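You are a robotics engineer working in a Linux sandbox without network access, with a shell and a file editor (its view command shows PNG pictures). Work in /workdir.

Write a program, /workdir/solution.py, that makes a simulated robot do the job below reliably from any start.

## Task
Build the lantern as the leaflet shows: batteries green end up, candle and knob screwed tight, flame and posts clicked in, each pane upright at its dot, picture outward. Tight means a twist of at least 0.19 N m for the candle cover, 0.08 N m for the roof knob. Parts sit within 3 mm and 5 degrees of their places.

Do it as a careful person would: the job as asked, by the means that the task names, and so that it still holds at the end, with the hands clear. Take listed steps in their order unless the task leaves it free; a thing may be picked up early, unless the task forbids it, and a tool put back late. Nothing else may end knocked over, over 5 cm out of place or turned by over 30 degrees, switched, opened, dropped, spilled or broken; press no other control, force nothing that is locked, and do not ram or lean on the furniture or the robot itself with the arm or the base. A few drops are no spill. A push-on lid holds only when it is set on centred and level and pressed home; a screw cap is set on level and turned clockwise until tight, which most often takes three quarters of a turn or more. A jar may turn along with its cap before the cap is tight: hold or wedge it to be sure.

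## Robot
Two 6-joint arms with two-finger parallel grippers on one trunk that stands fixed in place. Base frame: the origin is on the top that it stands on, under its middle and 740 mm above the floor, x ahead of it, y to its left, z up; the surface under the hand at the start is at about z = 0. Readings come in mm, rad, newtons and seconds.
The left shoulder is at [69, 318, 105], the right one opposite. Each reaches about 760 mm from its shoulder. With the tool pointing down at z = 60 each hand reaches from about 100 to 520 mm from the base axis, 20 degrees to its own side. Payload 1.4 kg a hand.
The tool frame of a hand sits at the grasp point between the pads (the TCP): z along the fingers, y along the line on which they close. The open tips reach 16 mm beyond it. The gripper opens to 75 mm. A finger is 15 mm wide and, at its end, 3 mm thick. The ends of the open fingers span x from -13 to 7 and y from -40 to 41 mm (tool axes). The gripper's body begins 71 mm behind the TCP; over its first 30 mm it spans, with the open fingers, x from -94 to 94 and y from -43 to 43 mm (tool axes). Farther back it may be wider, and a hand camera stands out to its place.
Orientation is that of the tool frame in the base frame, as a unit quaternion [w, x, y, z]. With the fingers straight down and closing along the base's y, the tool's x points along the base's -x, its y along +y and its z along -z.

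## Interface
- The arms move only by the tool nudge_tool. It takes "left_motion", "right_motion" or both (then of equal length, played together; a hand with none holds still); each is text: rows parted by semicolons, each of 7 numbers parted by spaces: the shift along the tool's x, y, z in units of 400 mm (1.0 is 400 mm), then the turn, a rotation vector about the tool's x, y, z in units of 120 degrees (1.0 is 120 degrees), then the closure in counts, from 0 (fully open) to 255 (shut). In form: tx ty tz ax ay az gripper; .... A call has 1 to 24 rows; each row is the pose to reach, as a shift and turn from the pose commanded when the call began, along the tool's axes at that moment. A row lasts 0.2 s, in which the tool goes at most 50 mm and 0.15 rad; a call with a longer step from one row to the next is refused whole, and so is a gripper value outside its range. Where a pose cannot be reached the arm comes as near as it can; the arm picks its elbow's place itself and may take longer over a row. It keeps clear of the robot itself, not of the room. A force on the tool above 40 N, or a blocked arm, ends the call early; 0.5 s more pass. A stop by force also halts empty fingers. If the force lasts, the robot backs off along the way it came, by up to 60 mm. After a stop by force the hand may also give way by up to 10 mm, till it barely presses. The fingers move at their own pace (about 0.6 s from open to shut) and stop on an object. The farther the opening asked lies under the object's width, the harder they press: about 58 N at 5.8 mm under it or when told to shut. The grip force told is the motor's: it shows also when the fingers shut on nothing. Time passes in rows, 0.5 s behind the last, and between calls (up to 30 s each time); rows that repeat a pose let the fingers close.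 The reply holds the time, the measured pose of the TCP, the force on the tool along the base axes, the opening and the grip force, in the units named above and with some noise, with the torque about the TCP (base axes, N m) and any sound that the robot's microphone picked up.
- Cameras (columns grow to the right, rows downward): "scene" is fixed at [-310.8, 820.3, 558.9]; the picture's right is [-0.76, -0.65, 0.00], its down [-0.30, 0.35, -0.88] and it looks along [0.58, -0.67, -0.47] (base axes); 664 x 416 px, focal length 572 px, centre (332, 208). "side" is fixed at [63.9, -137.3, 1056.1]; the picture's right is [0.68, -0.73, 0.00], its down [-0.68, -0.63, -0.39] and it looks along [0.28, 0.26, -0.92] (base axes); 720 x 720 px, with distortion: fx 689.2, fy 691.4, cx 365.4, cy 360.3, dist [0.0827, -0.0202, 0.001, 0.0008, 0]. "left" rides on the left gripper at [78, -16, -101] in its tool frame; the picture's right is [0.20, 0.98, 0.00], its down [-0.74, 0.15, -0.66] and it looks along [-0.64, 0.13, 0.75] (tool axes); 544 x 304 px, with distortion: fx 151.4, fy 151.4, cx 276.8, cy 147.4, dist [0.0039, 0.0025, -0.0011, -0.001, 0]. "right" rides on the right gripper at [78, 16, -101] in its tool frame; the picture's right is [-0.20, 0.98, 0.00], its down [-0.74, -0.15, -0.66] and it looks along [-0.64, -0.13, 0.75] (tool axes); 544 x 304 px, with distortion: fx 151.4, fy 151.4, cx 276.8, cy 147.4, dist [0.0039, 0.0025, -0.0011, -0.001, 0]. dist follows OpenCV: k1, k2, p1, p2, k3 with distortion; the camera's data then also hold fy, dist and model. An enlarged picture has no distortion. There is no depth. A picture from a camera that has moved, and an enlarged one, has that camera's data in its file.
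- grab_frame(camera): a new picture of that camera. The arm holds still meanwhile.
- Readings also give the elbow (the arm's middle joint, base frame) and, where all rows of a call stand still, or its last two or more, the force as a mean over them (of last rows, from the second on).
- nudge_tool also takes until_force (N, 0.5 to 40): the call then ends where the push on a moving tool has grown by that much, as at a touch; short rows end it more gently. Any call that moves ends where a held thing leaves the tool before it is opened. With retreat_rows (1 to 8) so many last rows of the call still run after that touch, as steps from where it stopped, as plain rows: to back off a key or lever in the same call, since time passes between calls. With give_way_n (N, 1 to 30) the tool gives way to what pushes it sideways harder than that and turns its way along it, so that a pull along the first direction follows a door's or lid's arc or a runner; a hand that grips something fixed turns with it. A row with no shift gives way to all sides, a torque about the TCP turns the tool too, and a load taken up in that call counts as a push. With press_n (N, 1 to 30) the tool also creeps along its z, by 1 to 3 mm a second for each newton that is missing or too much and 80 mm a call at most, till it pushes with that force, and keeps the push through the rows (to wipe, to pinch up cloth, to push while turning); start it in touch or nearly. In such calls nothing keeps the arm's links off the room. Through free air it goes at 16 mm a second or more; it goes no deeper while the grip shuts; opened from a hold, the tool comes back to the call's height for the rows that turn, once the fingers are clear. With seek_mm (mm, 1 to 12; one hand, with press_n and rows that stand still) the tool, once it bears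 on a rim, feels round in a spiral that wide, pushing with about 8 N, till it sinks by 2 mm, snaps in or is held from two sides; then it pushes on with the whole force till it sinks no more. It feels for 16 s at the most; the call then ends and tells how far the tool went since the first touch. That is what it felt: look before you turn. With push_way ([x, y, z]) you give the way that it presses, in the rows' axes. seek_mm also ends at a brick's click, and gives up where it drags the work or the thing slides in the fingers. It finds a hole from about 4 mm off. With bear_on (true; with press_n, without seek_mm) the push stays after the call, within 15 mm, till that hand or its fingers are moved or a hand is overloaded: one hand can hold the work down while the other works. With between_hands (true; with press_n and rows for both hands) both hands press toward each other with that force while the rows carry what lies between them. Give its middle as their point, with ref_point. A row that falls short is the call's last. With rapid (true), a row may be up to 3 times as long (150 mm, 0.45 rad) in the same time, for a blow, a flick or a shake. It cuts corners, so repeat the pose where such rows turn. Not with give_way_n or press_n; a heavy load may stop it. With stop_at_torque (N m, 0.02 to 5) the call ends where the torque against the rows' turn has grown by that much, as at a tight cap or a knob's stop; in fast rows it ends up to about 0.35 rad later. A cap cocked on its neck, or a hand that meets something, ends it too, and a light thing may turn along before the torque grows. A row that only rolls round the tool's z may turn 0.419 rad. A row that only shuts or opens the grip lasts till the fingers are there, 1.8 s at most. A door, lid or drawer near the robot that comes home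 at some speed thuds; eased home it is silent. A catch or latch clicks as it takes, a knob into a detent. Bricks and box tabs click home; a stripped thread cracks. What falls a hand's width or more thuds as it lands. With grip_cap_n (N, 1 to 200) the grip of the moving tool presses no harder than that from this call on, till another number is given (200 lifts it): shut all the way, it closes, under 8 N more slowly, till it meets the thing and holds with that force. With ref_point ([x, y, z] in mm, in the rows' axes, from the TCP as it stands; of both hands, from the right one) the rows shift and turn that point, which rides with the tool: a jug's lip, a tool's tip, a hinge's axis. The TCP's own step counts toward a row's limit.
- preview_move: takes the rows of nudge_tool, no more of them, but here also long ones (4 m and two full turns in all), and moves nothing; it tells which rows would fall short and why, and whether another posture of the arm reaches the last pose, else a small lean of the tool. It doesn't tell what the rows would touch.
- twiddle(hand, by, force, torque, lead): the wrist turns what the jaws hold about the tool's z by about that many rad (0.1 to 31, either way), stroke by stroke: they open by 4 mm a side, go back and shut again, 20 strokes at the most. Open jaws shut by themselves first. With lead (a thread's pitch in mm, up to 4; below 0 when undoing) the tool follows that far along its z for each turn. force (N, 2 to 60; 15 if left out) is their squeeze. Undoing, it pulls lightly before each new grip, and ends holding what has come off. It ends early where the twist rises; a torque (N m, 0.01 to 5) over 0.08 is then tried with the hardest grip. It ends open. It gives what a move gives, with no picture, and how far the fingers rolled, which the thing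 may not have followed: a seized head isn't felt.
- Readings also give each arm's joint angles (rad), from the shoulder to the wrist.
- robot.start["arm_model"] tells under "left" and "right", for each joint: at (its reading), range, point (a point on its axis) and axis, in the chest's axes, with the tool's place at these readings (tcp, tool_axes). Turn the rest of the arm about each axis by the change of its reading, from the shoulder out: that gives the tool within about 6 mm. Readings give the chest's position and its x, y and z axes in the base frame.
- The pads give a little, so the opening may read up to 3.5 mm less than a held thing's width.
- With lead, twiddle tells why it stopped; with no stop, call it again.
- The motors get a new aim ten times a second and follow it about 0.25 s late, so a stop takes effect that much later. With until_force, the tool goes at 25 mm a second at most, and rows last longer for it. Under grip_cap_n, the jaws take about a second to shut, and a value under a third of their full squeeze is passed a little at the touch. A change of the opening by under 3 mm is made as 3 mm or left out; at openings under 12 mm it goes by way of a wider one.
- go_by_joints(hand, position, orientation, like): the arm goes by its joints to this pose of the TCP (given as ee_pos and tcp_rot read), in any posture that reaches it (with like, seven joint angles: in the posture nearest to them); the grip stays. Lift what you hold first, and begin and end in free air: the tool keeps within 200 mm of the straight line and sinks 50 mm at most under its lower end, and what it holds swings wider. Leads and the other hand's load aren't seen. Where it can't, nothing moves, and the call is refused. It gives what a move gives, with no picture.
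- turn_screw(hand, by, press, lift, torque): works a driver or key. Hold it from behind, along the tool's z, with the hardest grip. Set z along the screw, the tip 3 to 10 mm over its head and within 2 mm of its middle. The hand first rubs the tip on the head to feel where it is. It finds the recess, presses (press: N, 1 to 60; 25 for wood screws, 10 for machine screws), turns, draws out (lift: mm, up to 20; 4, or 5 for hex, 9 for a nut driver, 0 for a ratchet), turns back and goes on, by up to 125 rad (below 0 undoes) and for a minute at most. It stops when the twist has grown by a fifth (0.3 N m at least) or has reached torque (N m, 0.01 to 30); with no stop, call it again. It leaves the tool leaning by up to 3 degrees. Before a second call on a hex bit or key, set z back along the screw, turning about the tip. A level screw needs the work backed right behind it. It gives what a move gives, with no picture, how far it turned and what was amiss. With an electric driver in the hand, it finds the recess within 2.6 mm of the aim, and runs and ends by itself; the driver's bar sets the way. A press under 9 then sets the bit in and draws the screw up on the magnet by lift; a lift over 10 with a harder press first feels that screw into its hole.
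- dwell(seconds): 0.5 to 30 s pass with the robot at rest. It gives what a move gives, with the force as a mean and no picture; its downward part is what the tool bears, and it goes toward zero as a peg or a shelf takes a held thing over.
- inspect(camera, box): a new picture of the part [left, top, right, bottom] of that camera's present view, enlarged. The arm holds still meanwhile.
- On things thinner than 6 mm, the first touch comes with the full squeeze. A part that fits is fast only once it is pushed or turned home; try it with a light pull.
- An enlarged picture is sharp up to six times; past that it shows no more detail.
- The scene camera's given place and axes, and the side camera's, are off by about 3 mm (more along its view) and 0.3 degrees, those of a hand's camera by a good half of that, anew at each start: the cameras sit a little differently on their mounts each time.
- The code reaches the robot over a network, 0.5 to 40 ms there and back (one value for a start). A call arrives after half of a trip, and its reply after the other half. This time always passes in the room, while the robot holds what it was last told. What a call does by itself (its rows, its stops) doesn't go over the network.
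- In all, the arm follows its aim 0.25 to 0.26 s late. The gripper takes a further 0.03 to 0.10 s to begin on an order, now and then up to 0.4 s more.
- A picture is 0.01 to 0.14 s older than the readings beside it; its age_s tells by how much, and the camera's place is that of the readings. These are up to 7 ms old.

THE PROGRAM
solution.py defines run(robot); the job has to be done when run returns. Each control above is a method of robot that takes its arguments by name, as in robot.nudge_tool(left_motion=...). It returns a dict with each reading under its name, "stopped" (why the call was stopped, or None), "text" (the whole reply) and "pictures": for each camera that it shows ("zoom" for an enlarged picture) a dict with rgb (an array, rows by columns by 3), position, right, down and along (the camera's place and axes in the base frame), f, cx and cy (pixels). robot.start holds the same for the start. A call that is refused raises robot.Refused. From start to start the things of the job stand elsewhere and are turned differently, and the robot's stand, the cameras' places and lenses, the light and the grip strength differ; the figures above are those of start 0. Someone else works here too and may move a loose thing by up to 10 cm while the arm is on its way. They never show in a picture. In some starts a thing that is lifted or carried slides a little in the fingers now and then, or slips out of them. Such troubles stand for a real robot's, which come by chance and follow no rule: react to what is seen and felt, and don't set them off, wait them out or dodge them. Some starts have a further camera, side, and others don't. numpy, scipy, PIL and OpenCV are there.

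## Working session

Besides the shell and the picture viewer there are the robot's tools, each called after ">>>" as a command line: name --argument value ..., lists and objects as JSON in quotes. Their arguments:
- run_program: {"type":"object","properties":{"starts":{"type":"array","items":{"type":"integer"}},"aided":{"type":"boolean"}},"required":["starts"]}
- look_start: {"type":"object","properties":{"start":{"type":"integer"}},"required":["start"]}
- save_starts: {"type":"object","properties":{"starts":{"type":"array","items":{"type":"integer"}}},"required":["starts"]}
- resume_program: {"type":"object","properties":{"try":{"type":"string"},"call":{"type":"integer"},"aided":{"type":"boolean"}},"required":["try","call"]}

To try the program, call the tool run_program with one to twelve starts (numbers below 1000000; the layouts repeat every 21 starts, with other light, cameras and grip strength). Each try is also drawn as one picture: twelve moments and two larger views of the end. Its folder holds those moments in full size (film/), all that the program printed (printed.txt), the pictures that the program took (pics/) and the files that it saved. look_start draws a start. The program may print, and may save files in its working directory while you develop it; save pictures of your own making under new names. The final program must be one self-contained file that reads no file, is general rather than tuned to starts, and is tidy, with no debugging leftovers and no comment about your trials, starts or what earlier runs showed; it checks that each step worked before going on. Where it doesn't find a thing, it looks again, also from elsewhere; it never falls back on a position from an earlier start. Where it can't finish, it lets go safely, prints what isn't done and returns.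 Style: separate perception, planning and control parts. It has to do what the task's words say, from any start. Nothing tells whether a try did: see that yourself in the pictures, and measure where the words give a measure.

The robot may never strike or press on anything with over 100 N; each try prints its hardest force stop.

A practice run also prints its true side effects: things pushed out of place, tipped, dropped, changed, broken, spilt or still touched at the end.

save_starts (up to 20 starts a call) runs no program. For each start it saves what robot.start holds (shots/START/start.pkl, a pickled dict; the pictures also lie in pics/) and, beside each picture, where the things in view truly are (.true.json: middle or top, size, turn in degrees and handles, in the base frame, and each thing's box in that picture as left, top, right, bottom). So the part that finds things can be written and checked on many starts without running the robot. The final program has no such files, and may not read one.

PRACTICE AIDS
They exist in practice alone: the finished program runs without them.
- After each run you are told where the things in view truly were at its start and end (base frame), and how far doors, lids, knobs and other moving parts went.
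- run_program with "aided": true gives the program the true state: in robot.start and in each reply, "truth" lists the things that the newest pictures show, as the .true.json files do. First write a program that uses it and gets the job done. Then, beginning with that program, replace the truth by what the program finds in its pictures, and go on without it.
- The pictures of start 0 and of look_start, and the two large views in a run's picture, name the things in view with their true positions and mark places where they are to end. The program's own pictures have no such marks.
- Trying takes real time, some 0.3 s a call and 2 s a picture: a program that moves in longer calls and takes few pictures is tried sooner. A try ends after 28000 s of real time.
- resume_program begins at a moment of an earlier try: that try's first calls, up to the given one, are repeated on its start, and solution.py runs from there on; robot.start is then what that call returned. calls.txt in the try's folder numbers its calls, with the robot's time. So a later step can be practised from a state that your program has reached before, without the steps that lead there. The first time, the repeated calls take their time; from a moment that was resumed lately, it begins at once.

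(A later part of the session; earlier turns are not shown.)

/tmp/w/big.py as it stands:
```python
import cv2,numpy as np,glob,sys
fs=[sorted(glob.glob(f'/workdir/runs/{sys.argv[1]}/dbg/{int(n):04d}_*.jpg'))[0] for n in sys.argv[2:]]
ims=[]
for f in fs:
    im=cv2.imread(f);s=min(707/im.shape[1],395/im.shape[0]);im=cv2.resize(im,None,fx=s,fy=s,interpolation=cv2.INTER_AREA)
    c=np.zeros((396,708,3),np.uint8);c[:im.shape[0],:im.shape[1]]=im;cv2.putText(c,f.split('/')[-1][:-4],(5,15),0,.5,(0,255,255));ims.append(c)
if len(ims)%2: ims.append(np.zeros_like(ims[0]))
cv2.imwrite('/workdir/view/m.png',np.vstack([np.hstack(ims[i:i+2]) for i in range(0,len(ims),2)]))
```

```bash
cd /workdir && sed -n 1675,1760p runs/068_start301/log.txt | cut -c1-170; ls runs/068_start301/pics | tail -20; cat dev/around.py dev/big.py; ls runs/068_start301/dbg | tail -5
```

```text
  c1665 t1343.6 nudge_tool left rows19  pos [260.4, 291.3, 332.0] F [-0.4, 2.3, -4.7] M [0.03, -0.05, -0.06] w 42.5 0.1  
  c1666 t1344.6 nudge_tool right rows1  pos [249.3, -304.3, 308.8] F [0.3, -1.1, -1.3] M [0.03, -0.04, 0.04] w 13.9 0.2  
     bearings  ['base', 'post rack', 'pane rack'] [77.86 91.38 87.5 ] [260  58  32] 0.9
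     sight base 0.78 260 [266.32 210.66  -0.  ]
     sight post rack 0.91 58 [479.44 444.31  -0.6 ]
     sight pane rack 0.88 32 [340.99 449.51   0.53]
     sight bar 0.99 54 [272.18 -16.49   0.53]
     hunch knob 0.65 [325.29  57.33  10.9 ]
     hunch knob 0.4 [324.96  44.78  10.9 ]
     hunch knob 0.33 [311.58  14.01   6.  ]
     sight knob 0.6 42 [323.96  42.41  15.44]
     bearings  ['base', 'post rack', 'pane rack'] [ 76.37  95.45 100.  ] [223  44  48] 0.9
     sight base 0.76 223 [266.32 210.67  -0.01]
     sight post rack 0.95 44 [479.42 444.31  -0.61]
     sight pane rack 1.0 48 [340.98 449.52   0.54]
     sight bar 0.92 29 [272.19 -16.49   0.54]
     sight bar 0.0 54 [ 206.   -375.16    0.03]
  c1675 t1348.8 nudge_tool right rows1  pos [249.3, -304.2, 308.8] F [0.4, -1.3, -0.5] M [0.0, -0.04, -0.02] w 13.9 0.0  
  c1676 t1351.7 nudge_tool left rows11  pos [249.5, 41.0, 202.0] F [-0.8, 0.4, -2.1] M [0.01, -0.09, 0.04] w 42.5 0.1  
     bearings  ['base'] [68.16] [125] 0.7
     sight base 0.68 125 [266.32 210.66  -0.  ]
     sight bar 0.8 54 [272.19 -16.48   0.54]
     sight bar 0.69 30 [ 205.97 -375.14    0.05]
     sight knob 0.22 44 [323.97  42.42  15.43]
     hunch knob 0.71 [328.52  46.56  10.9 ]
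     hunch knob 0.55 [314.12  51.31  29.32]
  c1686 t1355.8 nudge_tool right rows1  pos [249.3, -304.3, 308.8] F [0.6, -1.0, -0.8] M [0.0, -0.03, -0.02] w 13.9 0.1  
  c1687 t1360.1 nudge_tool left rows18  pos [210.8, 401.2, 175.7] F [1.9, -1.9, 3.0] M [0.02, 0.0, 0.07] w 42.5 0.0  
     bearings  ['base', 'post rack', 'pane rack'] [ 79.35 100.    80.6 ] [164  32  63] 2.8
     sight base 0.79 164 [266.31 210.67  -0.  ]
     sight post rack 1.0 32 [479.43 444.32  -0.61]
     sight pane rack 0.81 63 [341.   449.56   0.55]
     hunch knob 0.33 [324.42 257.42  34.49]
     hunch knob 0.33 [353.35 203.2   10.9 ]
     hunch knob 0.32 [345.24 248.77  34.49]
  c1697 t1364.2 nudge_tool right rows1  pos [249.3, -304.2, 308.8] F [0.7, 0.0, -0.5] M [0.01, -0.04, 0.01] w 13.9 0.0  
  c1698 t1369.7 nudge_tool left rows24  pos [331.4, 32.9, 167.9] F [-1.3, 0.2, -0.1] M [0.05, 0.0, -0.05] w 42.5 0.0  
  c1699 t1370.6 nudge_tool left rows1  pos [332.0, 32.5, 153.6] F [-0.4, -1.1, 1.6] M [0.0, 0.03, -0.03] w 42.5 0.1  
     sight bar 0.78 47 [272.18 -16.47   0.54]
     hunch knob 0.32 [323.4   46.01  10.9 ]
  c1709 t1378.3 nudge_tool left rows21  pos [261.3, 291.0, 333.6] F [-0.7, -0.6, 2.2] M [0.01, 0.05, -0.03] w 42.5 0.1  
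  c1710 t1379.3 nudge_tool right rows1  pos [249.3, -304.2, 308.8] F [0.5, -0.7, -1.4] M [0.0, 0.0, 0.01] w 13.9 0.1  
     bearings  ['base', 'post rack', 'pane rack'] [77.83 91.38 87.5 ] [260  58  32] 0.9
     sight base 0.78 260 [266.31 210.67  -0.01]
     sight post rack 0.91 58 [479.41 444.32  -0.62]
     sight pane rack 0.88 32 [341.   449.55   0.55]
     sight bar 0.99 54 [272.15 -16.47   0.55]
     hunch knob 0.69 [325.71  59.32  10.9 ]
     hunch knob 0.47 [415.38 724.77  10.9 ]
     hunch knob 0.41 [322.38  46.77  10.9 ]
     sight knob 0.62 41 [323.91  44.38  14.67]
     bearings  ['base', 'post rack', 'pane rack'] [ 76.5   97.73 100.  ] [223  44  48] 0.7
     sight base 0.77 223 [266.31 210.67  -0.01]
     sight post rack 0.98 44 [479.4  444.32  -0.62]
     sight pane rack 1.0 48 [341.   449.56   0.56]
     sight bar 0.94 29 [272.16 -16.47   0.55]
     sight bar 0.02 54 [ 206.02 -375.14    0.05]
  c1719 t1383.5 nudge_tool right rows1  pos [249.3, -304.2, 308.8] F [0.4, -0.6, -0.8] M [0.02, -0.03, 0.01] w 13.9 0.1  
  c1720 t1387.0 nudge_tool left rows14  pos [378.5, -94.5, 173.1] F [-1.8, 1.3, 0.0] M [0.05, 0.03, -0.05] w 42.5 0.2  
     bearings  ['base', 'post rack'] [70.73 95.93] [86 54] 0.3
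     sight base 0.71 86 [266.32 210.67  -0.01]
     sight post rack 0.96 54 [479.4  444.32  -0.62]
     sight bar 1.0 41 [272.16 -16.46   0.55]
     sight knob 0.41 46 [323.92  44.38  14.67]
  c1730 t1390.8 nudge_tool right rows1  pos [249.3, -304.3, 308.8] F [0.9, -1.3, -0.3] M [-0.01, -0.03, -0.02] w 13.9 0.0  
  c1731 t1392.8 nudge_tool left rows6  pos [385.8, -30.0, 239.4] F [0.2, 0.0, -1.9] M [-0.02, -0.06, 0.0] w 42.5 0.1  
     sight bar 1.0 54 [272.15 -16.47   0.56]
     sight knob 0.45 44 [323.92  44.38  14.67]
  c1741 t1396.3 nudge_tool right rows1  pos [249.3, -304.2, 308.8] F [-0.2, -1.0, -1.3] M [-0.02, 0.01, 0.01] w 13.9 0.1  
  c1742 t1398.8 nudge_tool left rows9  pos [203.3, -124.4, 240.4] F [0.5, -1.0, 0.5] M [0.03, 0.05, -0.03] w 42.5 0.1  
     sight bar 0.93 39 [272.15 -16.46   0.55]
     sight knob 0.31 37 [323.92  44.38  14.67]
  c1752 t1402.3 nudge_tool right rows1  pos [249.3, -304.2, 308.8] F [0.3, -0.9, -1.1] M [-0.03, -0.02, 0.01] w 13.9 0.1  
  c1753 t1406.0 nudge_tool left rows14  pos [478.0, 57.2, 160.5] F [-2.9, 2.3, -3.0] M [-0.05, -0.05, -0.04] w 42.5 0.0  
     bearings  ['base', 'pane rack'] [74.78 21.43] [163   7] 2.4
     bearings  ['base'] [75.74] [163] 2.1
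     sight base 0.76 163 [266.33 210.67  -0.01]
     sight bar 0.81 22 [272.15 -16.45   0.56]
     sight knob 0.22 44 [323.92  44.38  14.67]
     hunch knob 0.5 [324.55  46.14  10.9 ]
     hunch knob 0.48 [295.27 183.04  34.49]
     hunch knob 0.4 [596.45 343.14  10.9 ]
     sight knob 0.79 15 [295.58 184.    35.19]
  c1763 t1410.7 nudge_tool right rows1  pos [249.3, -304.2, 308.8] F [0.7, -1.2, -1.0] M [0.02, -0.02, 0.0] w 13.9 0.0  
     bearings  ['base', 'pane rack'] [75.71 27.35] [163   7] 4.1
     bearings  ['base'] [75.91] [163] 3.9
977_zoom.json
977_zoom.png
980_zoom.json
980_zoom.png
982_zoom.json
982_zoom.png
984_zoom.json
984_zoom.png
986_zoom.json
986_zoom.png
989_zoom.json
989_zoom.png
996_zoom.json
996_zoom.png
997_zoom.json
997_zoom.png
998_zoom.json
998_zoom.png
999_zoom.json
999_zoom.png
import sys,glob,os,cv2,numpy as np
A=[]
for a in sys.argv[1:]:
    r,lo,hi=a.split(':');z=[f for _,f in sorted((int(os.path.basename(f).split('_')[0]),f) for f in glob.glob(f'/workdir/runs/{r}/pics/*_zoom.png'))]
    c=[int(l.split()[0]) for l in open(f'/workdir/runs/{r}/calls.txt') if 'inspect' in l];print(r,len(z),len(c))
    for n,f in zip(c,z):
        if int(lo)<=n<=int(hi):
            i=cv2.resize(cv2.imread(f)[::-1,::-1].copy(),(400,224),interpolation=cv2.INTER_AREA);cv2.putText(i,f'{r[-3:]} c{n}',(4,18),0,0.6,(0,255,255),2);A.append(i)
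A+=[A[0]*0]*(-len(A)%4);cv2.imwrite('/workdir/view/m.png',np.vstack([np.hstack(A[k:k+4]) for k in range(0,len(A),4)]));print(len(A))
import sys,glob,os,cv2,numpy as np
def files(r):
    z=[f for _,f in sorted((int(os.path.basename(f).split('_')[0]),f) for f in glob.glob(f'/workdir/runs/{r}/pics/*_zoom.png'))]
    c=[int(l.split()[0]) for l in open(f'/workdir/runs/{r}/calls.txt') if 'inspect' in l]
    return dict(zip(c,z))
if __name__=='__main__':
    r=sys.argv[1];F=files(r);A=[]
    for n in sys.argv[2:]:
        i=cv2.resize(cv2.imread(F[int(n)])[::-1,::-1].copy(),(544,304));cv2.putText(i,n,(4,18),0,0.6,(0,255,255),2);A.append(i);print(n,F[int(n)])
    A+=[A[0]*0]*(-len(A)%3);cv2.imwrite('/workdir/view/m.png',np.vstack([np.hstack(A[k:k+3]) for k in range(0,len(A),3)]))
0927_371.jpg
0929_372.jpg
0931_373.jpg
0933_374.jpg
0936_375.jpg
```

```bash
cd /workdir && python dev/around.py 068_start301:1677:1685 068_start301:1700:1708 068_start301:1721:1729 068_start301:1754:1762
```

```text
068_start301 1366 1366
068_start301 1366 1366
068_start301 1366 1366
068_start301 1366 1366
36
```

View /workdir/view/m.png

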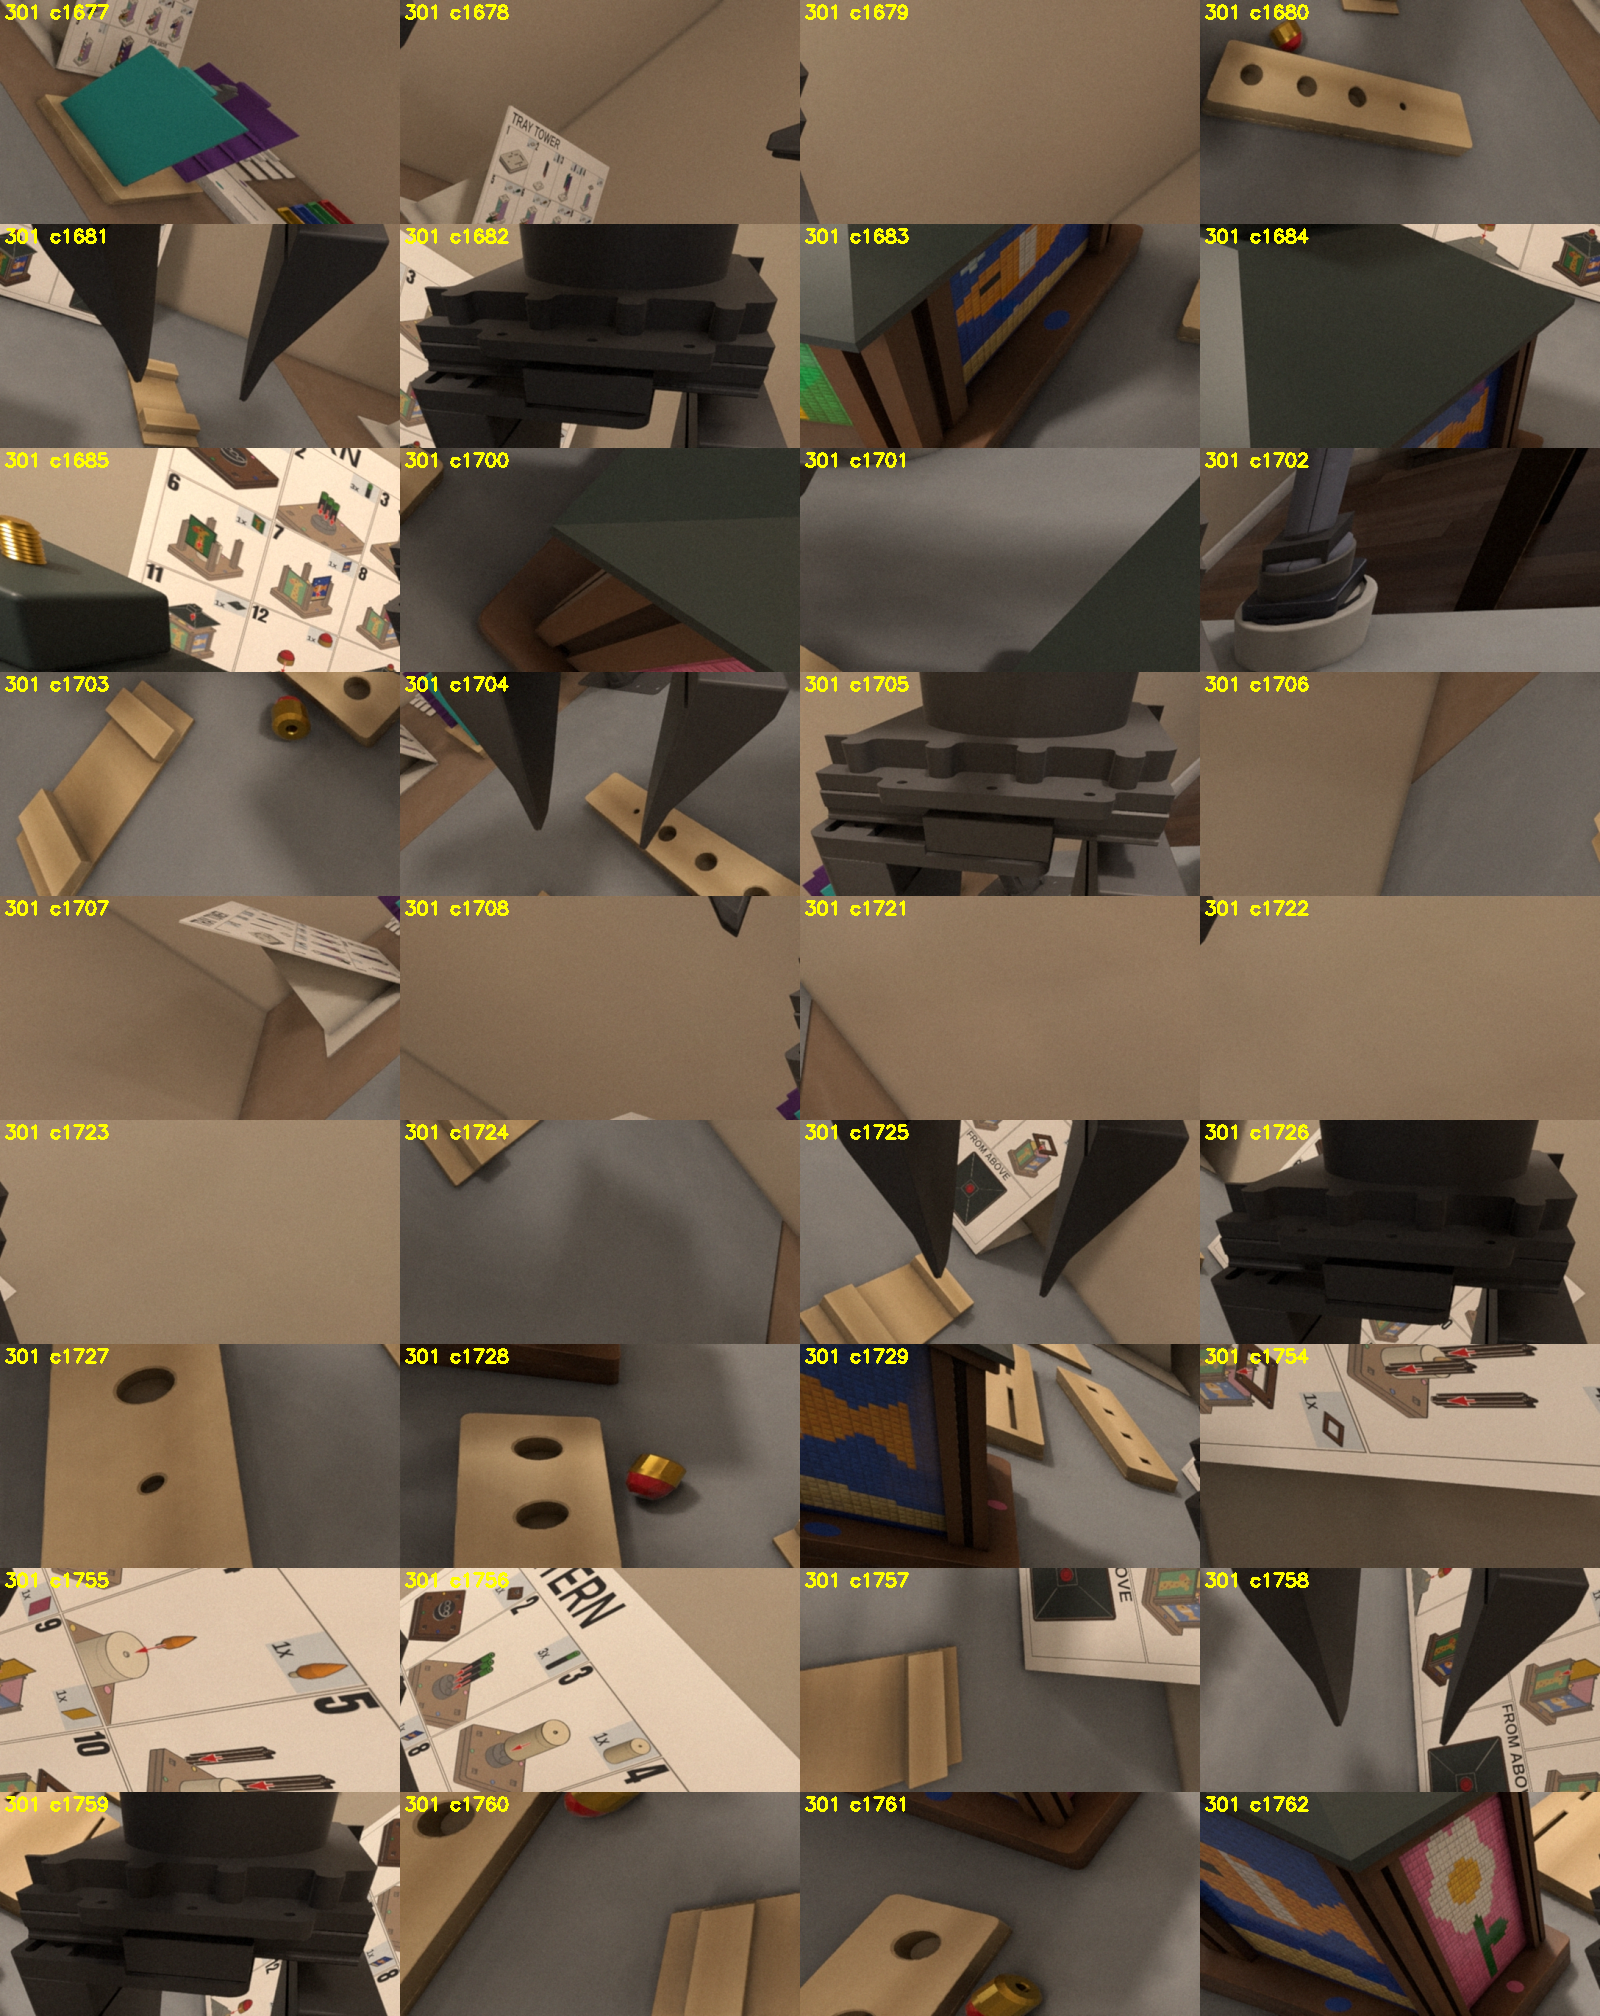

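```bash
cd /workdir && sed -n 215,508p src/i_plan.py
```

```text
    if len(able):
        Q, above = stack[0, able], eased_postures(room.foot, top.reshape(-1, 4, 4)[able], room.error)
        gap = np.where(room.slack(above) > 0.02, room.clearance(Q), -np.inf)
        free, pushing = gap > least - 2, Q + bends(room.foot, Q, np.reshape(tools, (-1, 4, 4))[able, :3, 3], push)
        if free.any():
            gap[free] = np.minimum(gap[free], room.clearance(above[free]))
        if free.any() and push:
            gap[free] = np.minimum(gap[free], room.own_gap(pushing[free]))
        comfort = 2 * np.maximum(1 - slack[able] / 0.25, 0) ** 2 + np.maximum(1 - room.slack(above) / 0.25, 0) ** 2
        comfort += 6 * np.maximum(-room.slack(pushing), 0)
        comfort += 0.25 * Q[:, 4] ** 2 + 0.08 * Q[:, 5] ** 2 + 1.5 * np.maximum(1.1 - Q[:, 2], 0) ** 2
        comfort += 2 * np.maximum(1 - (stack[:, able, 2].min(0) - 0.5) / 0.25, 0) ** 2
        comfort += 3 * np.maximum(1 - (gap - least) / 9, 0) ** 2 + (gap < least) * (RISKY + 8 * (least - gap.clip(-9, 9)))
        cost[able] = np.where(gap > least - 2, comfort, np.inf)
    return cost.reshape(shape)


VIEW_POSTURES = np.random.default_rng(2).uniform((-1.9, -0.7, 0.6, -1.35, -1.25, -1.8), (1.9, 1.3, 2.7, 1.35, 1.25, 1.8), (70000, 6))


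def way_to_see(eyes, hand, points, wish, room, screens=((), ()), ignore=(), margin=30.0):
    """A route to a posture from which a hand's camera sees the points, or None; wish(offsets of the eye) gives each place's cost.

    screens holds further balls that block the view.
    """
    belief, lens = eyes.belief, eyes.lenses[hand]
    now = belief.posture(hand)
    Q = np.vstack([now, VIEW_POSTURES])
    mount = inverse(belief.frame(hand)) @ eyes.eye(hand)
    cameras = link_frames(room.foot, Q)[-1] @ mount
    middle = np.mean(points, axis=0)
    local = np.einsum("nji,nj->ni", cameras[:, :3, :3], middle - cameras[:, :3, 3])
    cost = wish(cameras[:, :3, 3] - middle) + travel(Q, now) / 900 + 0.8 * (1 - unit(local)[:, 2]) + 0.25
    cost[0] -= 0.45
    order = np.flatnonzero(lens.inside(lens.project(local), 35))
    order = order[np.argsort(cost[order])[:900]]
    own = [(inverse(mount) @ shift(0, side * FULL_OPENING / 2, 0), FINGER_KINDS[side].shape.solids, 9.0) for side in (-1, 1)]
    order = order[~hidden(local[order], own + [(inverse(mount), PALM, 12.0)])]
    things = [(belief.frame(t), t.kind.shape.solids) for t in belief.things if t.parent not in HANDS and t not in ignore]
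    for point in points:
        bodies = [(shift(*-point) @ T, solids, 1.0) for T, solids in things]
        balls = np.reshape(screens[0], (-1, 3)) - point, np.asarray(screens[1], float)
        cost[order] += 3.0 / len(points) * hidden(cameras[order, :3, 3] - point, bodies, balls)
    Q, barred = Q[order[np.argsort(cost[order])]], 0
    while len(Q) and barred < 6:
        free = Q[:60][room.clearance(Q[:60]) >= margin]
        if not len(free):
            Q = Q[60:]
        elif (way := route(room, now, free[0], 15.0)) is None:
            Q, barred = Q[travel(Q, free[0]) > 200], barred + 1
        else:
            return way
    return None


class Seat:
    """Where a part belongs: its pose on a parent, and how it is made fast there.

    mouths are the heights over that pose at which it enters an opening, the highest first, and play is how
    well it has to be aimed at them; marks are the things that show where the seat is; twist, in N m, and
    pitch are for a thread.
    """

    def __init__(self, kind, parent, local, mouths=(0.0,), play=1.0, marks=(), clicks=False, twist=0.0, pitch=0.0, name=None):
        self.kind, self.name, self.parent, self.local = kind, name or kind.name, parent, local
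        self.mouths, self.play, self.marks = mouths, play, list(marks)
        self.clicks, self.twist, self.pitch = clicks, twist, pitch
        self.push = 33.0 if clicks else 50 * twist
        self.occupant, self.fast, self.moves = None, False, []

    def place(self, belief):
        return belief.frame(self.parent) @ self.local


def open_for(kind):
    return min(kind.width + 18, FULL_OPENING)


def release_for(kind):
    return min(kind.width + 9, FULL_OPENING)


def hover_for(kind, T, tools):
    """How far above these tool poses the fingertips are clear of a thing at T."""
    return np.maximum(apply(T, kind.points)[:, 2].max() - tools[..., 2, 3] + 30, 36)


SKEWS = (0, -15, 15, -30, 30, -42, 42, -52, 52, -60, 60, -66, 66)


def gripping(kind, T, skews=(0,)):
    """The tool's poses on a thing at T, by its likenesses and its grips; a lying round thing may also be met askew."""
    level, ways, grips = levelled(kind, T), likenesses(kind), grips_of(kind, lies(kind, T))
    if level is T:
        return T @ ways[:, None] @ grips
    hold = apply(level, kind.holds[0][0])
    return np.array([about(hold, turn_z(skew * DEG)) @ level @ way @ grips for skew in skews for way in ways[::len(ways) // 2]])


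def grasp_costs(belief, hand, thing, tools, push=0.0):
    """The cost of coming down on a thing at these tool poses, and the opening for it: an unusual one only where room is short.

    Poses like those that have been tried on it cost more.
    """
    lift, usual, trials = hover_for(thing.kind, belief.frame(thing), tools), open_for(thing.kind), []
    again = sum(2 * (np.linalg.norm((tools - T)[..., :3, :] * (1, 1, 1, 0.01), axis=(-2, -1)) < 0.35) for T in thing.tried)
    for opening in (usual, release_for(thing.kind), min(usual + 7, FULL_OPENING)):
        trials.append((rate(Room(belief, hand, opening, other=REST), tools, 16, lift, push=push) + again, opening))
        if trials[-1][0].min() < RISKY:
            break
    return min(trials, key=lambda trial: trial[0].min())


def pick_costs(belief, hand, thing, skews=(0,), push=0.0):
    """For each grip of a thing: the least cost of taking it so, and that grip as the thing now stands."""
    if thing.parent in HANDS:
        return vec(0 if thing.parent == hand else np.inf), grips_for(belief, thing)
    T = belief.frame(thing)
    tools = gripping(thing.kind, T, skews)
    cost = grasp_costs(belief, hand, thing, tools, push)[0] + 12 * np.abs(tools[..., :3, 1] @ T[:3, 2])
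    return cost.min(0), inverse(T) @ tools[cost.argmin(0), np.arange(cost.shape[1])]


def place_costs(room, seat, grips, places):
    """For places of a seat (any leading axes), likenesses and grips: the cost of seating the part."""
    turned = np.asarray(places)[..., None, None, :, :] @ likenesses(seat.kind)[:, None]
    tools, height = turned @ grips, seat.mouths[0]
    lever = tools[..., :2, 3] - tools[..., :2, :3] @ WRIST_TO_TCP - turned[..., :2, 3]
    cost = rate(room, tools, height + 7, max(height + 14, 36), push=seat.push) + 0.6 * (lever ** 2).sum(-1) / 150 ** 2
    return np.where(seat.twist * (grips[:, 2, 2] + 0.74) > 0, np.inf, cost)


def seat_costs(belief, hand, thing, seat, grips):
    """For each of these grips of a thing: the least cost of seating it so."""
    room = Room(belief, hand, release_for(thing.kind), ignore=[thing], other=REST)
    return place_costs(room, seat, grips, seat.place(belief)).min(0)


def turn_costs(belief, thing, seat):
    """For each likeness of a held thing: the cost of seating it turned so, with less to spare than a plan has."""
    room, top = Room(belief, thing.parent, release_for(thing.kind), ignore=[thing], other=REST), seat.mouths[0]
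    tools = seat.place(belief) @ likenesses(thing.kind) @ inverse(thing.local)
    return rate(room, tools, top + 2, top + 14, -3, seat.push) + 0.1 * np.abs(np.nan_to_num(postures(room.foot, tools)[:, 5]))


def plan_transfer(belief, thing, seat):
    """The best way to bring a thing to its seat in one grip: cost, hand and grip."""
    plans = []
    for hand in HANDS:
        cost, grips = pick_costs(belief, hand, thing)
        if np.isfinite(cost).any():
            cost = cost + seat_costs(belief, hand, thing, seat, grips_for(belief, thing))
        plans.append((cost.min(), hand, grips[cost.argmin()]))
    return min(plans, key=lambda plan: plan[0])


def plan_regrip(belief, thing, seat):
    """The best way to take hold of a thing in its seat: cost, hand and grip."""
    plans = []
    for hand in HANDS:
        cost, grips = pick_costs(belief, hand, thing, push=seat.push)
        plans.append((cost.min(), hand, grips[cost.argmin()]))
    return min(plans, key=lambda plan: plan[0])


def free_spots(belief, area, radius, ignore, pitch):
    """Places on the table, inside the area's outline, with a free circle of this radius: the roomiest in each square of a pitch."""
    low, high = area.corners.min(0) - radius - 20, area.corners.max(0) + radius + 20
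    x, y = np.meshgrid(np.arange(low[0], high[0], 3), np.arange(low[1], high[1], 3))
    spots, room = np.column_stack([x.ravel(), y.ravel(), np.zeros(x.size)]), Room(belief, "left", ignore=ignore, other=REST)
    gaps = np.min([room.gaps(spots + z * UP, np.zeros(len(spots))) for z in (7, 22)], 0)
    free = 3 * distance_transform_edt(gaps.reshape(x.shape) > 1.5).ravel()
    order = np.argsort(-free)
    spots = spots[order[(free[order] > radius + 8) & (area.distance(spots[order]) <= 0)]]
    return spots[np.unique(spots // pitch, axis=0, return_index=True)[1]]


def table_poses(belief, thing, area, radius):
    """Poses on the table, turned all ways, with a free circle of this radius for a thing."""
    spots = free_spots(belief, area, radius, [thing], 45)
    return np.reshape([shift(*spot) @ turns(2, np.arange(12) * math.pi / 6) for spot in spots], (-1, 4, 4))


def plan_stopover(belief, thing, seat, area):
    """The best way to set a thing down elsewhere so that a second grip seats it: cost, hand, grip and the tool's pose there.

    A thing that can stand is stood up; it may be let go of with a lean from which it rights itself.
    """
    kind, low = thing.kind, thing.kind in (FLAME, POST)
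    rest = on_table(kind, lying(kind) if low else shift())
    if low:
        attitudes, leans = [rest, rest @ turn_z(math.pi)], np.zeros(2)
    else:
        leans = vec(0, -0.3, 0.3, -0.6, 0.6) if tilt_of(belief.frame(thing)) > 0.7 else vec(0)
        attitudes = [on_table(kind, turn_y(lean * math.atan2(kind.radius, kind.middle[2]))) for lean in leans]
    places = table_poses(belief, thing, area, max(apply(rest, kind.points)[:, 0].max(), kind.radius, 25) + 10)
    rooms = {hand: Room(belief, hand, open_for(kind), ignore=[thing], other=REST) for hand in HANDS}
    if not len(places):
        return np.inf, None, None, None

    def costs(hand, tools, before):
        cost, useful = np.full(tools.shape[:-2], np.inf), np.isfinite(before)
        cost[..., useful] = rate(rooms[hand], tools[..., useful, :, :], 16, 40) + before[useful]
        return cost

    seconds, again = grips_of(kind, lies(kind, rest)), gripping(kind, rest)
    again = places[:, None, None] @ again[::1 + len(again) // 8]
    onward = np.min([costs(hand, again, seat_costs(belief, hand, thing, seat, seconds)) for hand in HANDS], (0, 2, 3))
    tools, plans = (places[:, None] @ np.array(attitudes))[:, :, None] @ grips_for(belief, thing), []
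    for hand in HANDS:
        taking, grips = pick_costs(belief, hand, thing, SKEWS)
        cost = costs(hand, tools, taking) + onward[:, None, None] + 2 * np.abs(leans)[:, None]
        best = np.unravel_index(cost.argmin(), cost.shape)
        plans.append((cost[best], hand, grips[best[2]], tools[best]))
    return min(plans, key=lambda plan: plan[0])


def plan_rest(belief, thing, attitude, grips, area, spare=20.0):
    """The best place to rest a held thing in this attitude, with room for these other grips: cost and the tool's pose there."""
    places = table_poses(belief, thing, area, thing.kind.radius + spare) @ on_table(thing.kind, attitude)
    tools = places[:, None] @ np.array([inverse(thing.local)] + grips)
    cost = rate(Room(belief, thing.parent, release_for(thing.kind), ignore=[thing], other=REST), tools, 10, 40, least=0).max(1)
    return (cost.min(), tools[cost.argmin(), 0]) if len(places) else (np.inf, None)


def slide_path(start, goal):
    """Poses of the lantern on its way over the table: first shifted, then turned."""
    move, turn = goal[:3, 3] - start[:3, 3], wrap(yaw_of(goal) - yaw_of(start))
    shifts = [shift(*share * move) @ start for share in np.linspace(0, 1, int(norm(move) / 9) + 2)]
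    return np.array(shifts + [shifts[-1] @ turn_z(a) for a in np.linspace(0, turn, int(abs(turn) / 0.08) + 2)[1:]])


def crowding(belief, base):
    """The last pane ends all sliding of the lantern: the cost of its then standing where its roof would bar the way to the knob."""
    if sum(t.kind in PANES.values() for t in belief.family(base)) < len(PANES) - 1:
        return 0.0
    roof = belief.add(ROOF, belief.frame(base) @ shift(0, 0, POST_TOP), spreads(), base)
    costs = [pick_costs(belief, hand, t)[0].min() for t in belief.things if t.kind is KNOB for hand in HANDS]
    belief.drop(roof)
    return 6.0 * (min(costs, default=0) > 8)


def plan_lantern(belief, base, thing, seat, area):
    """The best pose to slide the lantern to so that a thing can be seated in one grip: cost and pose."""
    kind, B = thing.kind, belief.frame(base)
    parts = [t for t in belief.things if root_of(t) is base]
    spots = np.vstack([B[:3, 3], free_spots(belief, area, BASE.radius - 4, parts, 36)])
    goals = [standing(x, y, 0, yaw_of(B) + a * DEG) for x, y, _ in spots for a in range(-165, 181, 15)]
    goals += [shift(x, y) @ B @ turn_z(a * DEG) for x in (-40, 0, 40) for y in (-40, 0, 40) for a in (-30, -15, 0, 15, 30)]
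    goals = np.array([G for G in goals if norm(G[:3, 3] - B[:3, 3]) < 170])
    effort = np.array([0.5 + d / 90 + 0.25 * a for d, a in (gap_between(B, G) for G in goals)])
    cost, before, plans = np.full(len(goals), np.inf), base.local, [(np.inf, None)]
    for hand in HANDS:
        base.local = shift(0, 0, -1000)
        taking, base.local = pick_costs(belief, hand, thing)[0], before
        best = np.flatnonzero(np.isfinite(taking))
        if len(best):
            room = Room(belief, hand, release_for(kind), ignore=parts + [thing], other=REST)
            there = place_costs(room, seat, grips_for(belief, thing)[best], goals @ inverse(B) @ seat.place(belief))
            cost = np.minimum(cost, (there.min(1) + taking[best]).min(1))
    room = Room(belief, "left", ignore=parts, other=REST)
    rim = np.vstack([apply(turn_z(k * math.pi / 2), [(x, 70, z) for x in range(-70, 70, 7) for z in (7, 22)]) for k in range(4)])
    for k in np.argsort(cost + effort)[:400]:
        if len(plans) > 60 or cost[k] + effort[k] >= min(plan[0] for plan in plans):
            break
        points = np.vstack([apply(T, rim) for T in slide_path(B, goals[k])])
        gaps = room.gaps(points, np.zeros(len(points))).reshape(-1, len(rim)).min(1)
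        if gaps.min() >= min(3, gaps[0] - 1):
            base.local, narrow = goals[k], max(min(10, gaps[0] - 1) - gaps.min(), 0)
            plans.append((plan_transfer(belief, thing, seat)[0] + crowding(belief, base) + effort[k] + narrow / 2, goals[k]))
            base.local = before
    return min(plans, key=lambda plan: plan[0])


def plan_slide(belief, base, handles, goal):
    """The grip that slides the lantern farthest toward a pose: hand, handle, grip and the lantern's poses on the way."""
    path = slide_path(belief.frame(base), goal)
    motions = path @ inverse(path[0])
    parts = [t for t in belief.things if root_of(t) is base]
    plans = [(np.inf, None, None, None, None)]
    for hand, handle in itertools.product([hand for hand in HANDS if not belief.held(hand)], handles):
        T, opening = belief.frame(handle), open_for(handle.kind)
        tools = gripping(handle.kind, T).reshape(-1, 4, 4)
        lift = hover_for(handle.kind, T, tools)
        first = rate(Room(belief, hand, opening, other=REST), tools, 16, lift) + 2 * (1 + tools[:, 2, 2])
        room = Room(belief, hand, opening, ignore=parts, other=REST)
        for k in np.argsort(first)[:12]:
            if np.isfinite(first[k]):
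                costs = rate(room, motions @ tools[k], 16, lift[k])
                count = int(np.argmin(np.append(costs < 4, False)))
                if count > 2:
                    cost = first[k] + costs[count - 1] + (count < len(path)) * (3 + 6 * (1 - count / len(path)))
                    plans.append((cost, hand, handle, inverse(T) @ tools[k], path[:count]))
    return min(plans, key=lambda plan: plan[0])[1:]
```

```bash
cd /workdir && grep -n "class Kind" -A48 src/b_shape.py
```

```text
165:class Kind:
166-    """A sort of thing: its shape, how many turns about z leave it alike (0: any), and its width in a grip.
167-
168-    A hold is a point of it between the pads, which close along its y, and how far that point
169-    lies inside the fingers' outline. The low holds and tilts are for when it lies on the table.
170-    """
171-
172-    def __init__(self, name, shape, folds=1, width=0.0, holds=(), tilts=(0, 12, 22, 32, 42),
173-                 low_holds=(), low_tilts=(-75, -65, -55, -45, 45, 55, 65, 75), skin=0.4):
174-        self.name, self.shape, self.folds, self.width, self.skin = name, shape, folds, width, skin
175-        self.holds, self.tilts = holds, tilts
176-        self.low_holds, self.low_tilts = (low_holds, low_tilts) if low_holds else (holds, tilts)
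177-        corners = np.vstack([solid.corners for solid in shape.solids])
178-        self.low, self.high = corners.min(0), corners.max(0)
179-        self.middle = (self.low + self.high) / 2
180-        self.corners = box_corners(*zip(self.low, self.high))
181-        self.radius = float(np.linalg.norm(corners[:, :2], axis=1).max())
182-        seams = np.vstack([solid.seams for solid in shape.solids])
183-        share = np.linspace(0, 1, 15)[:, None, None]
184-        points = np.vstack([corners, (seams[:, 0] * share + seams[:, 1] * (1 - share)).reshape(-1, 3)])
185-        self.points = points[np.unique(np.round(points / max(7.0, self.radius / 5)), axis=0, return_index=True)[1]]
```

```bash
cd /workdir && sed -n 150,214p src/i_plan.py; sed -n 1,215p src/k_skills.py
```

```text
            if joined(*Q[list(steps[0])]):
                known.add(steps[0])
            else:
                cost[steps[0]] = cost[steps[0][::-1]] = 0
    return None


def grip_pose(point, bite, tilt):
    """The tool's pose in a part's frame; a positive tilt takes the camera's side down."""
    return shift(*point) @ turn_y(-tilt) @ DOWNWARD @ shift(*-pad_point(bite))


def lies(kind, T):
    """Whether a thing at T lies low on the table."""
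    return T[2, 3] < 9 if kind is FRAME else tilt_of(T) > 0.7


def grips_of(kind, low):
    """All grips of a kind, as poses of the tool in its frame, leaving out those that its symmetry gives."""
    holds, tilts = (kind.low_holds, kind.low_tilts) if low else (kind.holds, kind.tilts)
    sides = (0, math.pi) if kind.folds == 1 else (0,)
    return np.array([turn_z(side) @ grip_pose(point, bite, tilt * DEG) for side in sides for point, bite in holds for tilt in tilts])


def grips_for(belief, thing):
    """The grips in which a thing can be carried from where it is."""
    if thing.parent in HANDS:
        return inverse(thing.local)[None]
    return grips_of(thing.kind, lies(thing.kind, belief.frame(thing)))


def likenesses(kind):
    """The turns about its z that leave a kind alike."""
    count = kind.folds or 24
    return turns(2, np.arange(count) * 2 * math.pi / count)


def levelled(kind, T):
    """The same pose, but with a lying round thing rolled so that its y is level."""
    return along(T[:3, 2], T[:3, 3], UP) if kind.folds == 0 and tilt_of(T) > 0.7 else T


def raised(foot, tools, heights, straight=16.0):
    """Tool poses higher up; close to the arm's foot they slant away from it beyond the straight part."""
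    tools, heights = np.array(tools), np.asarray(heights, float)[..., None]
    out, across = (tools[..., :3, 3] - foot[:3, 3]) * (1, 1, 0), tools[..., :3, 1]
    slant = unit(out) * np.clip((130 - np.linalg.norm(out, axis=-1, keepdims=True)) / 80, 0, 0.7)
    slant -= across * (slant * across).sum(-1, keepdims=True)
    tools[..., :3, 3] += heights * UP + np.maximum(heights - straight, 0) * slant
    return tools


RISKY = 25.0


def rate(room, tools, straight, lift=0.0, least=1.5, push=0.0):
    """The cost of working at each tool pose: the tool has to rise so far straight up, and to the lift with a lean at most.

    It also has to push down with so many newtons. A pose with a little less room than the least is RISKY: a last resort.
    """
    shape, top = np.shape(tools)[:-2], raised(room.foot, tools, np.maximum(lift, straight), straight)
    stack = np.array([postures(room.foot, shift(0, 0, share * straight) @ tools) for share in (0, 0.5, 1)])
    slack = room.slack(stack).min(0)
    cost = np.full(len(slack), np.inf)
    able = np.flatnonzero((slack > 0.05) & (stack[:, :, 2].min(0) > 0.5))


# ============================================================================
# Control: handling parts
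# ============================================================================

def squeezed(kind, T, tool, grip):
    """Where a thing at T ends when the fingers of this tool close on it; one that is met askew may stay half so."""
    across = tool[:3, 1]
    T = about(apply(tool, (0, 0, 10)), turn_onto(T[:3, :3] @ (grip[:3, 1] * (1, 1, 0.5)), across)) @ T
    middle = apply(T, grip[:3, 3] if kind.folds else kind.holds[0][0])
    return shift(*across * ((tool[:3, 3] - middle) @ across)) @ T


class Worker:
    """Takes, carries and seats parts, looking before and after each move."""

    def __init__(self, belief, eyes, arms):
        self.belief, self.eyes, self.arms = belief, eyes, arms
        self.clicks_before, self.grip = 0, None

    # ---- looking

    def outline(self, thing):
        return apply(self.belief.frame(thing), np.vstack([thing.kind.corners, thing.kind.middle]))

    def check(self, cameras, thing, may_hide=False):
        """Looks at a thing, which has to be about where it is believed to be; a pane in the lantern may show by its posts alone."""
        posts = [t for t in self.belief.family(root_of(thing)) if t.kind is POST and thing.kind in PANES.values()]
        shares = self.eyes.look(cameras, [thing] + posts, self.outline(thing))
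        if shares.get(thing, max(shares.values(), default=may_hide)) < Eyes.ENOUGH:
            raise Lost(thing)

    def watch(self, hand, point, things, postures_to_come):
        """Brings the other hand's camera to look at a point from the side."""
        belief, mate = self.belief, OTHER[hand]
        own = unit((self.eyes.eye(hand)[:3, 3] - point)[:2])

        def wish(offsets):
            distance = np.linalg.norm(offsets, axis=1)
            return ((distance - 200) / 110) ** 2 + ((offsets[:, 2] / distance - 0.45) / 0.3) ** 2 + 1.5 * (unit(offsets[:, :2]) @ own) ** 2

        room = Room(belief, mate, other=np.vstack([belief.posture(hand), postures_to_come]))
        way = way_to_see(self.eyes, mate, [point], wish, room, belief.balls(hand), things, 32.0)
        if way is not None:
            self.arms.go(mate, way[-1], known=way)

    def study_joint(self, cameras, thing, seat):
        """Looks at a part together with what it goes into."""
        mouth = seat.place(self.belief) @ shift(0, 0, seat.mouths[0] + thing.kind.low[2])
        points = np.vstack([self.outline(thing), apply(mouth, ring(max(thing.kind.radius, 45), 0))])
        return self.eyes.look(cameras, [thing] + seat.marks, points, 10)

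    def confirm(self, cameras, thing, seat, shares=()):
        """Studies a joint, and makes sure that both of its sides have been seen."""
        shares = dict(shares)
        for some in (cameras, ["scene", "side"]):
            for seen, share in self.study_joint(some, thing, seat).items():
                shares[seen] = max(share, shares.get(seen, 0))
            missing = [] if shares.get(thing, 0) >= Eyes.ENOUGH else [thing]
            if max(shares.get(mark, 0) for mark in seat.marks) < Eyes.ENOUGH:
                missing.insert(0, root_of(seat.parent))
            if not missing:
                return
        raise Lost(missing[0])

    def offset(self, thing, seat):
        """How far a part is from its seat: sideways at its worst corner, and in height."""
        kind = thing.kind
        T = inverse(seat.place(self.belief)) @ self.belief.frame(thing)
        feet = kind.corners[::2] if kind.folds else vec(0, 0, kind.low[2])[None]
        moves = apply(T, feet) - feet
        return float(np.linalg.norm(moves[:, :2], axis=1).max()), float(moves[:, 2].mean())

    def seated(self, seat):
        aside, height = self.offset(seat.occupant, seat)
        return aside < 2 and -3 < height < 1.5 and tilt_of(self.belief.frame(seat.occupant)) < 3.5 * DEG

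    def filled(self, seat):
        """Whether a part sits right in a seat, and has been made fast if the seat asks for that."""
        return seat.occupant is not None and (seat.fast or not (seat.clicks or seat.twist)) and self.seated(seat)

    def entered(self, seat):
        aside, height = self.offset(seat.occupant, seat)
        return aside < 2.5 and height < seat.mouths[-1] - 1.5 and (seat.clicks or tilt_of(self.belief.frame(seat.occupant)) < 8 * DEG)

    def touched(self, thing, seat, much=1.0):
        """Allows for a part and the lantern having shifted in a contact."""
        self.belief.loosen(root_of(seat.parent), much * spreads(0.7, 0, 0, 0.01))
        if seat.parent.kind in (FRAME, ROOF):
            self.belief.loosen(seat.parent, much * spreads(0.2, 0.4, 0.003, 0.003))
        if thing.parent in HANDS:
            self.belief.loosen(thing, much * vec(0.4, 0.2, 0.4, 0.01, 0.02, 0.005), self.belief.frame(thing.parent) @ shift(0, 0, 6))

    # ---- taking and letting go

    def reach(self, hand, tool, opening=None):
        """Takes a hand to a pose, with the other one out of the way."""
        goal = self.arms.postures_for(hand, tool)[0]
        if travel(self.belief.posture(OTHER[hand]), REST) > 60:
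            self.arms.go(OTHER[hand], REST)
        self.arms.go(hand, goal, opening)
        self.arms.learn_sag(hand)

    def straddle(self, thing, hand, grip):
        """Comes down on a thing by sight, with the fingers open."""
        belief, arms, kind = self.belief, self.arms, thing.kind

        def tool(height):
            return raised(belief.foot(hand), belief.frame(thing) @ grip, height)

        hover = float(hover_for(kind, belief.frame(thing), tool(0)))
        opening = grasp_costs(belief, hand, thing, tool(0))[1]
        thing.tried.append(tool(0))
        self.reach(hand, tool(hover), opening)
        self.check([hand], thing)
        for height in (hover - 10, 10):
            arms.hover(hand, tool(height))
            self.check([hand], thing, may_hide=True)
        for way in ((8, 0), (0,), (0,)):
            arms.creep(hand, *(tool(height) for height in way), step=4)
            self.eyes.look([hand], [thing], self.outline(thing))
            miss = apply(inverse(tool(0)) @ belief.frame(hand), (0, 0, 8)) - (0, 0, 8)
            trace("miss", miss.round(1))
            if math.hypot(miss[0], miss[2]) < 3.5 and abs(miss[1]) < 5:
                return
            if norm(miss) > 6:
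                break
        raise Trouble(f"the fingers do not come down round the {kind.name}")

    def grasp(self, thing, hand, grip):
        self.straddle(thing, hand, grip)
        self.shut(thing, hand)

    def shut(self, thing, hand):
        self.arms.set_opening(hand, 0)
        if abs(self.belief.opening[hand] - thing.kind.width + 1.5) > 3.5:
            raise Lost(thing)

    def take_hold(self, thing, hand, grip):
        """Takes in that a thing now rides between the fingers."""
        belief = self.belief
        T, self.grip = squeezed(thing.kind, belief.frame(thing), belief.frame(hand), grip), grip
        belief.put(thing, T, vec(0.7, 0.15, 0.7, 0.01, 0.03, 0.01), hand, belief.frame(hand) @ shift(0, 0, 6))
        belief.loosen(thing, abs(grip[2, 1]) * spreads(3, 0, 0, 0.5), shift(*apply(T, thing.kind.middle)))

    def lift(self, hand, height):
        self.arms.hover(hand, *(raised(self.belief.foot(hand), self.belief.frame(hand), z) for z in (16, height)), step=9)

    def take_up(self, thing, hand, grip):
        """Lifts a thing on which the fingers have shut, and looks how it hangs."""
        self.take_hold(thing, hand, grip)
        self.lift(hand, 40)
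        self.belief.jolt(thing, 0.3)
        self.eyes.look([hand], [thing], self.outline(thing))

    def pick(self, thing, hand, grip):
        self.grasp(thing, hand, grip)
        thing.home = thing.home or (thing.parent, thing.local)
        self.take_up(thing, hand, grip)

    def let_go(self, thing, hand):
        """Opens the fingers and lifts them clear of a thing."""
        self.arms.set_opening(hand, max(release_for(thing.kind), self.belief.opening[hand] + 8))
        self.lift(hand, float(hover_for(thing.kind, self.belief.frame(thing), self.belief.frame(hand))))

    def leave_in(self, thing, seat, height):
        """Takes in that a part now stands in its seat, at about this height."""
        self.belief.put(thing, seat.place(self.belief) @ shift(0, 0, height), spreads(0.6, 3, 0.02, 0.015), seat.parent)
        seat.occupant = thing

    def release(self, thing, seat):
        """Leaves a held part in its seat, and looks how it sits there."""
        hand = thing.parent
        self.leave_in(thing, seat, max(self.offset(thing, seat)[1], 0))
        self.arms.relax(hand)
        self.let_go(thing, hand)
        self.touched(thing, seat)
        self.confirm([hand, OTHER[hand]], thing, seat)

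    def withdraw(self, hand):
        """Lifts a hand straight up, with its fingers open if they hold nothing, until it is clear of things."""
        belief, arms = self.belief, self.arms
        if not belief.held(hand) and arms.closure[hand] == 255:
            arms.set_opening(hand, belief.opening[hand] + 14)
        room, tool = Room(belief, hand), belief.frame(hand)
        Q = eased_postures(room.foot, [shift(0, 0, z) @ tool for z in range(0, 160, 10)], room.error)
        Q = Q[:max(np.argmin(np.append(room.slack(Q) > 0.0, False)), 1)]
        gaps = room.clearance(np.nan_to_num(Q), 0.5)
        rise = 10 * np.argmax(np.minimum(gaps, 20))
        if rise:
            arms.line(hand, shift(0, 0, rise) @ tool, step=8)

    def find_in_hand(self, thing):
        """Looks with both hands' cameras how a thing has slid in the fingers."""
        hand = thing.parent
        self.watch(hand, self.outline(thing)[-1], [thing], np.zeros((0, 6)))
        for much, least in ((0.2, Eyes.GOOD), (1.0, Eyes.ENOUGH), (2.0, Eyes.ENOUGH)):
            self.belief.jolt(thing, much)
            if self.eyes.look([OTHER[hand], hand], [thing], self.outline(thing), 25).get(thing, 0) >= least:
                return
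        raise Lost(thing)

    # ---- seating

    def tool_for(self, thing, seat, height):
        return seat.place(self.belief) @ shift(0, 0, height) @ inverse(thing.local)

    def approach(self, thing, seat):
        """Brings a held part over its seat, turned as suits the arm, with the other hand watching."""
        belief, hand, kind, top = self.belief, thing.parent, thing.kind, seat.mouths[0]
        cost = turn_costs(belief, thing, seat)
        if not np.isfinite(cost).any():
            raise Trouble(f"the {kind.name} cannot reach its seat in this grip")
        seat.local = seat.local @ likenesses(kind)[cost.argmin()]
```

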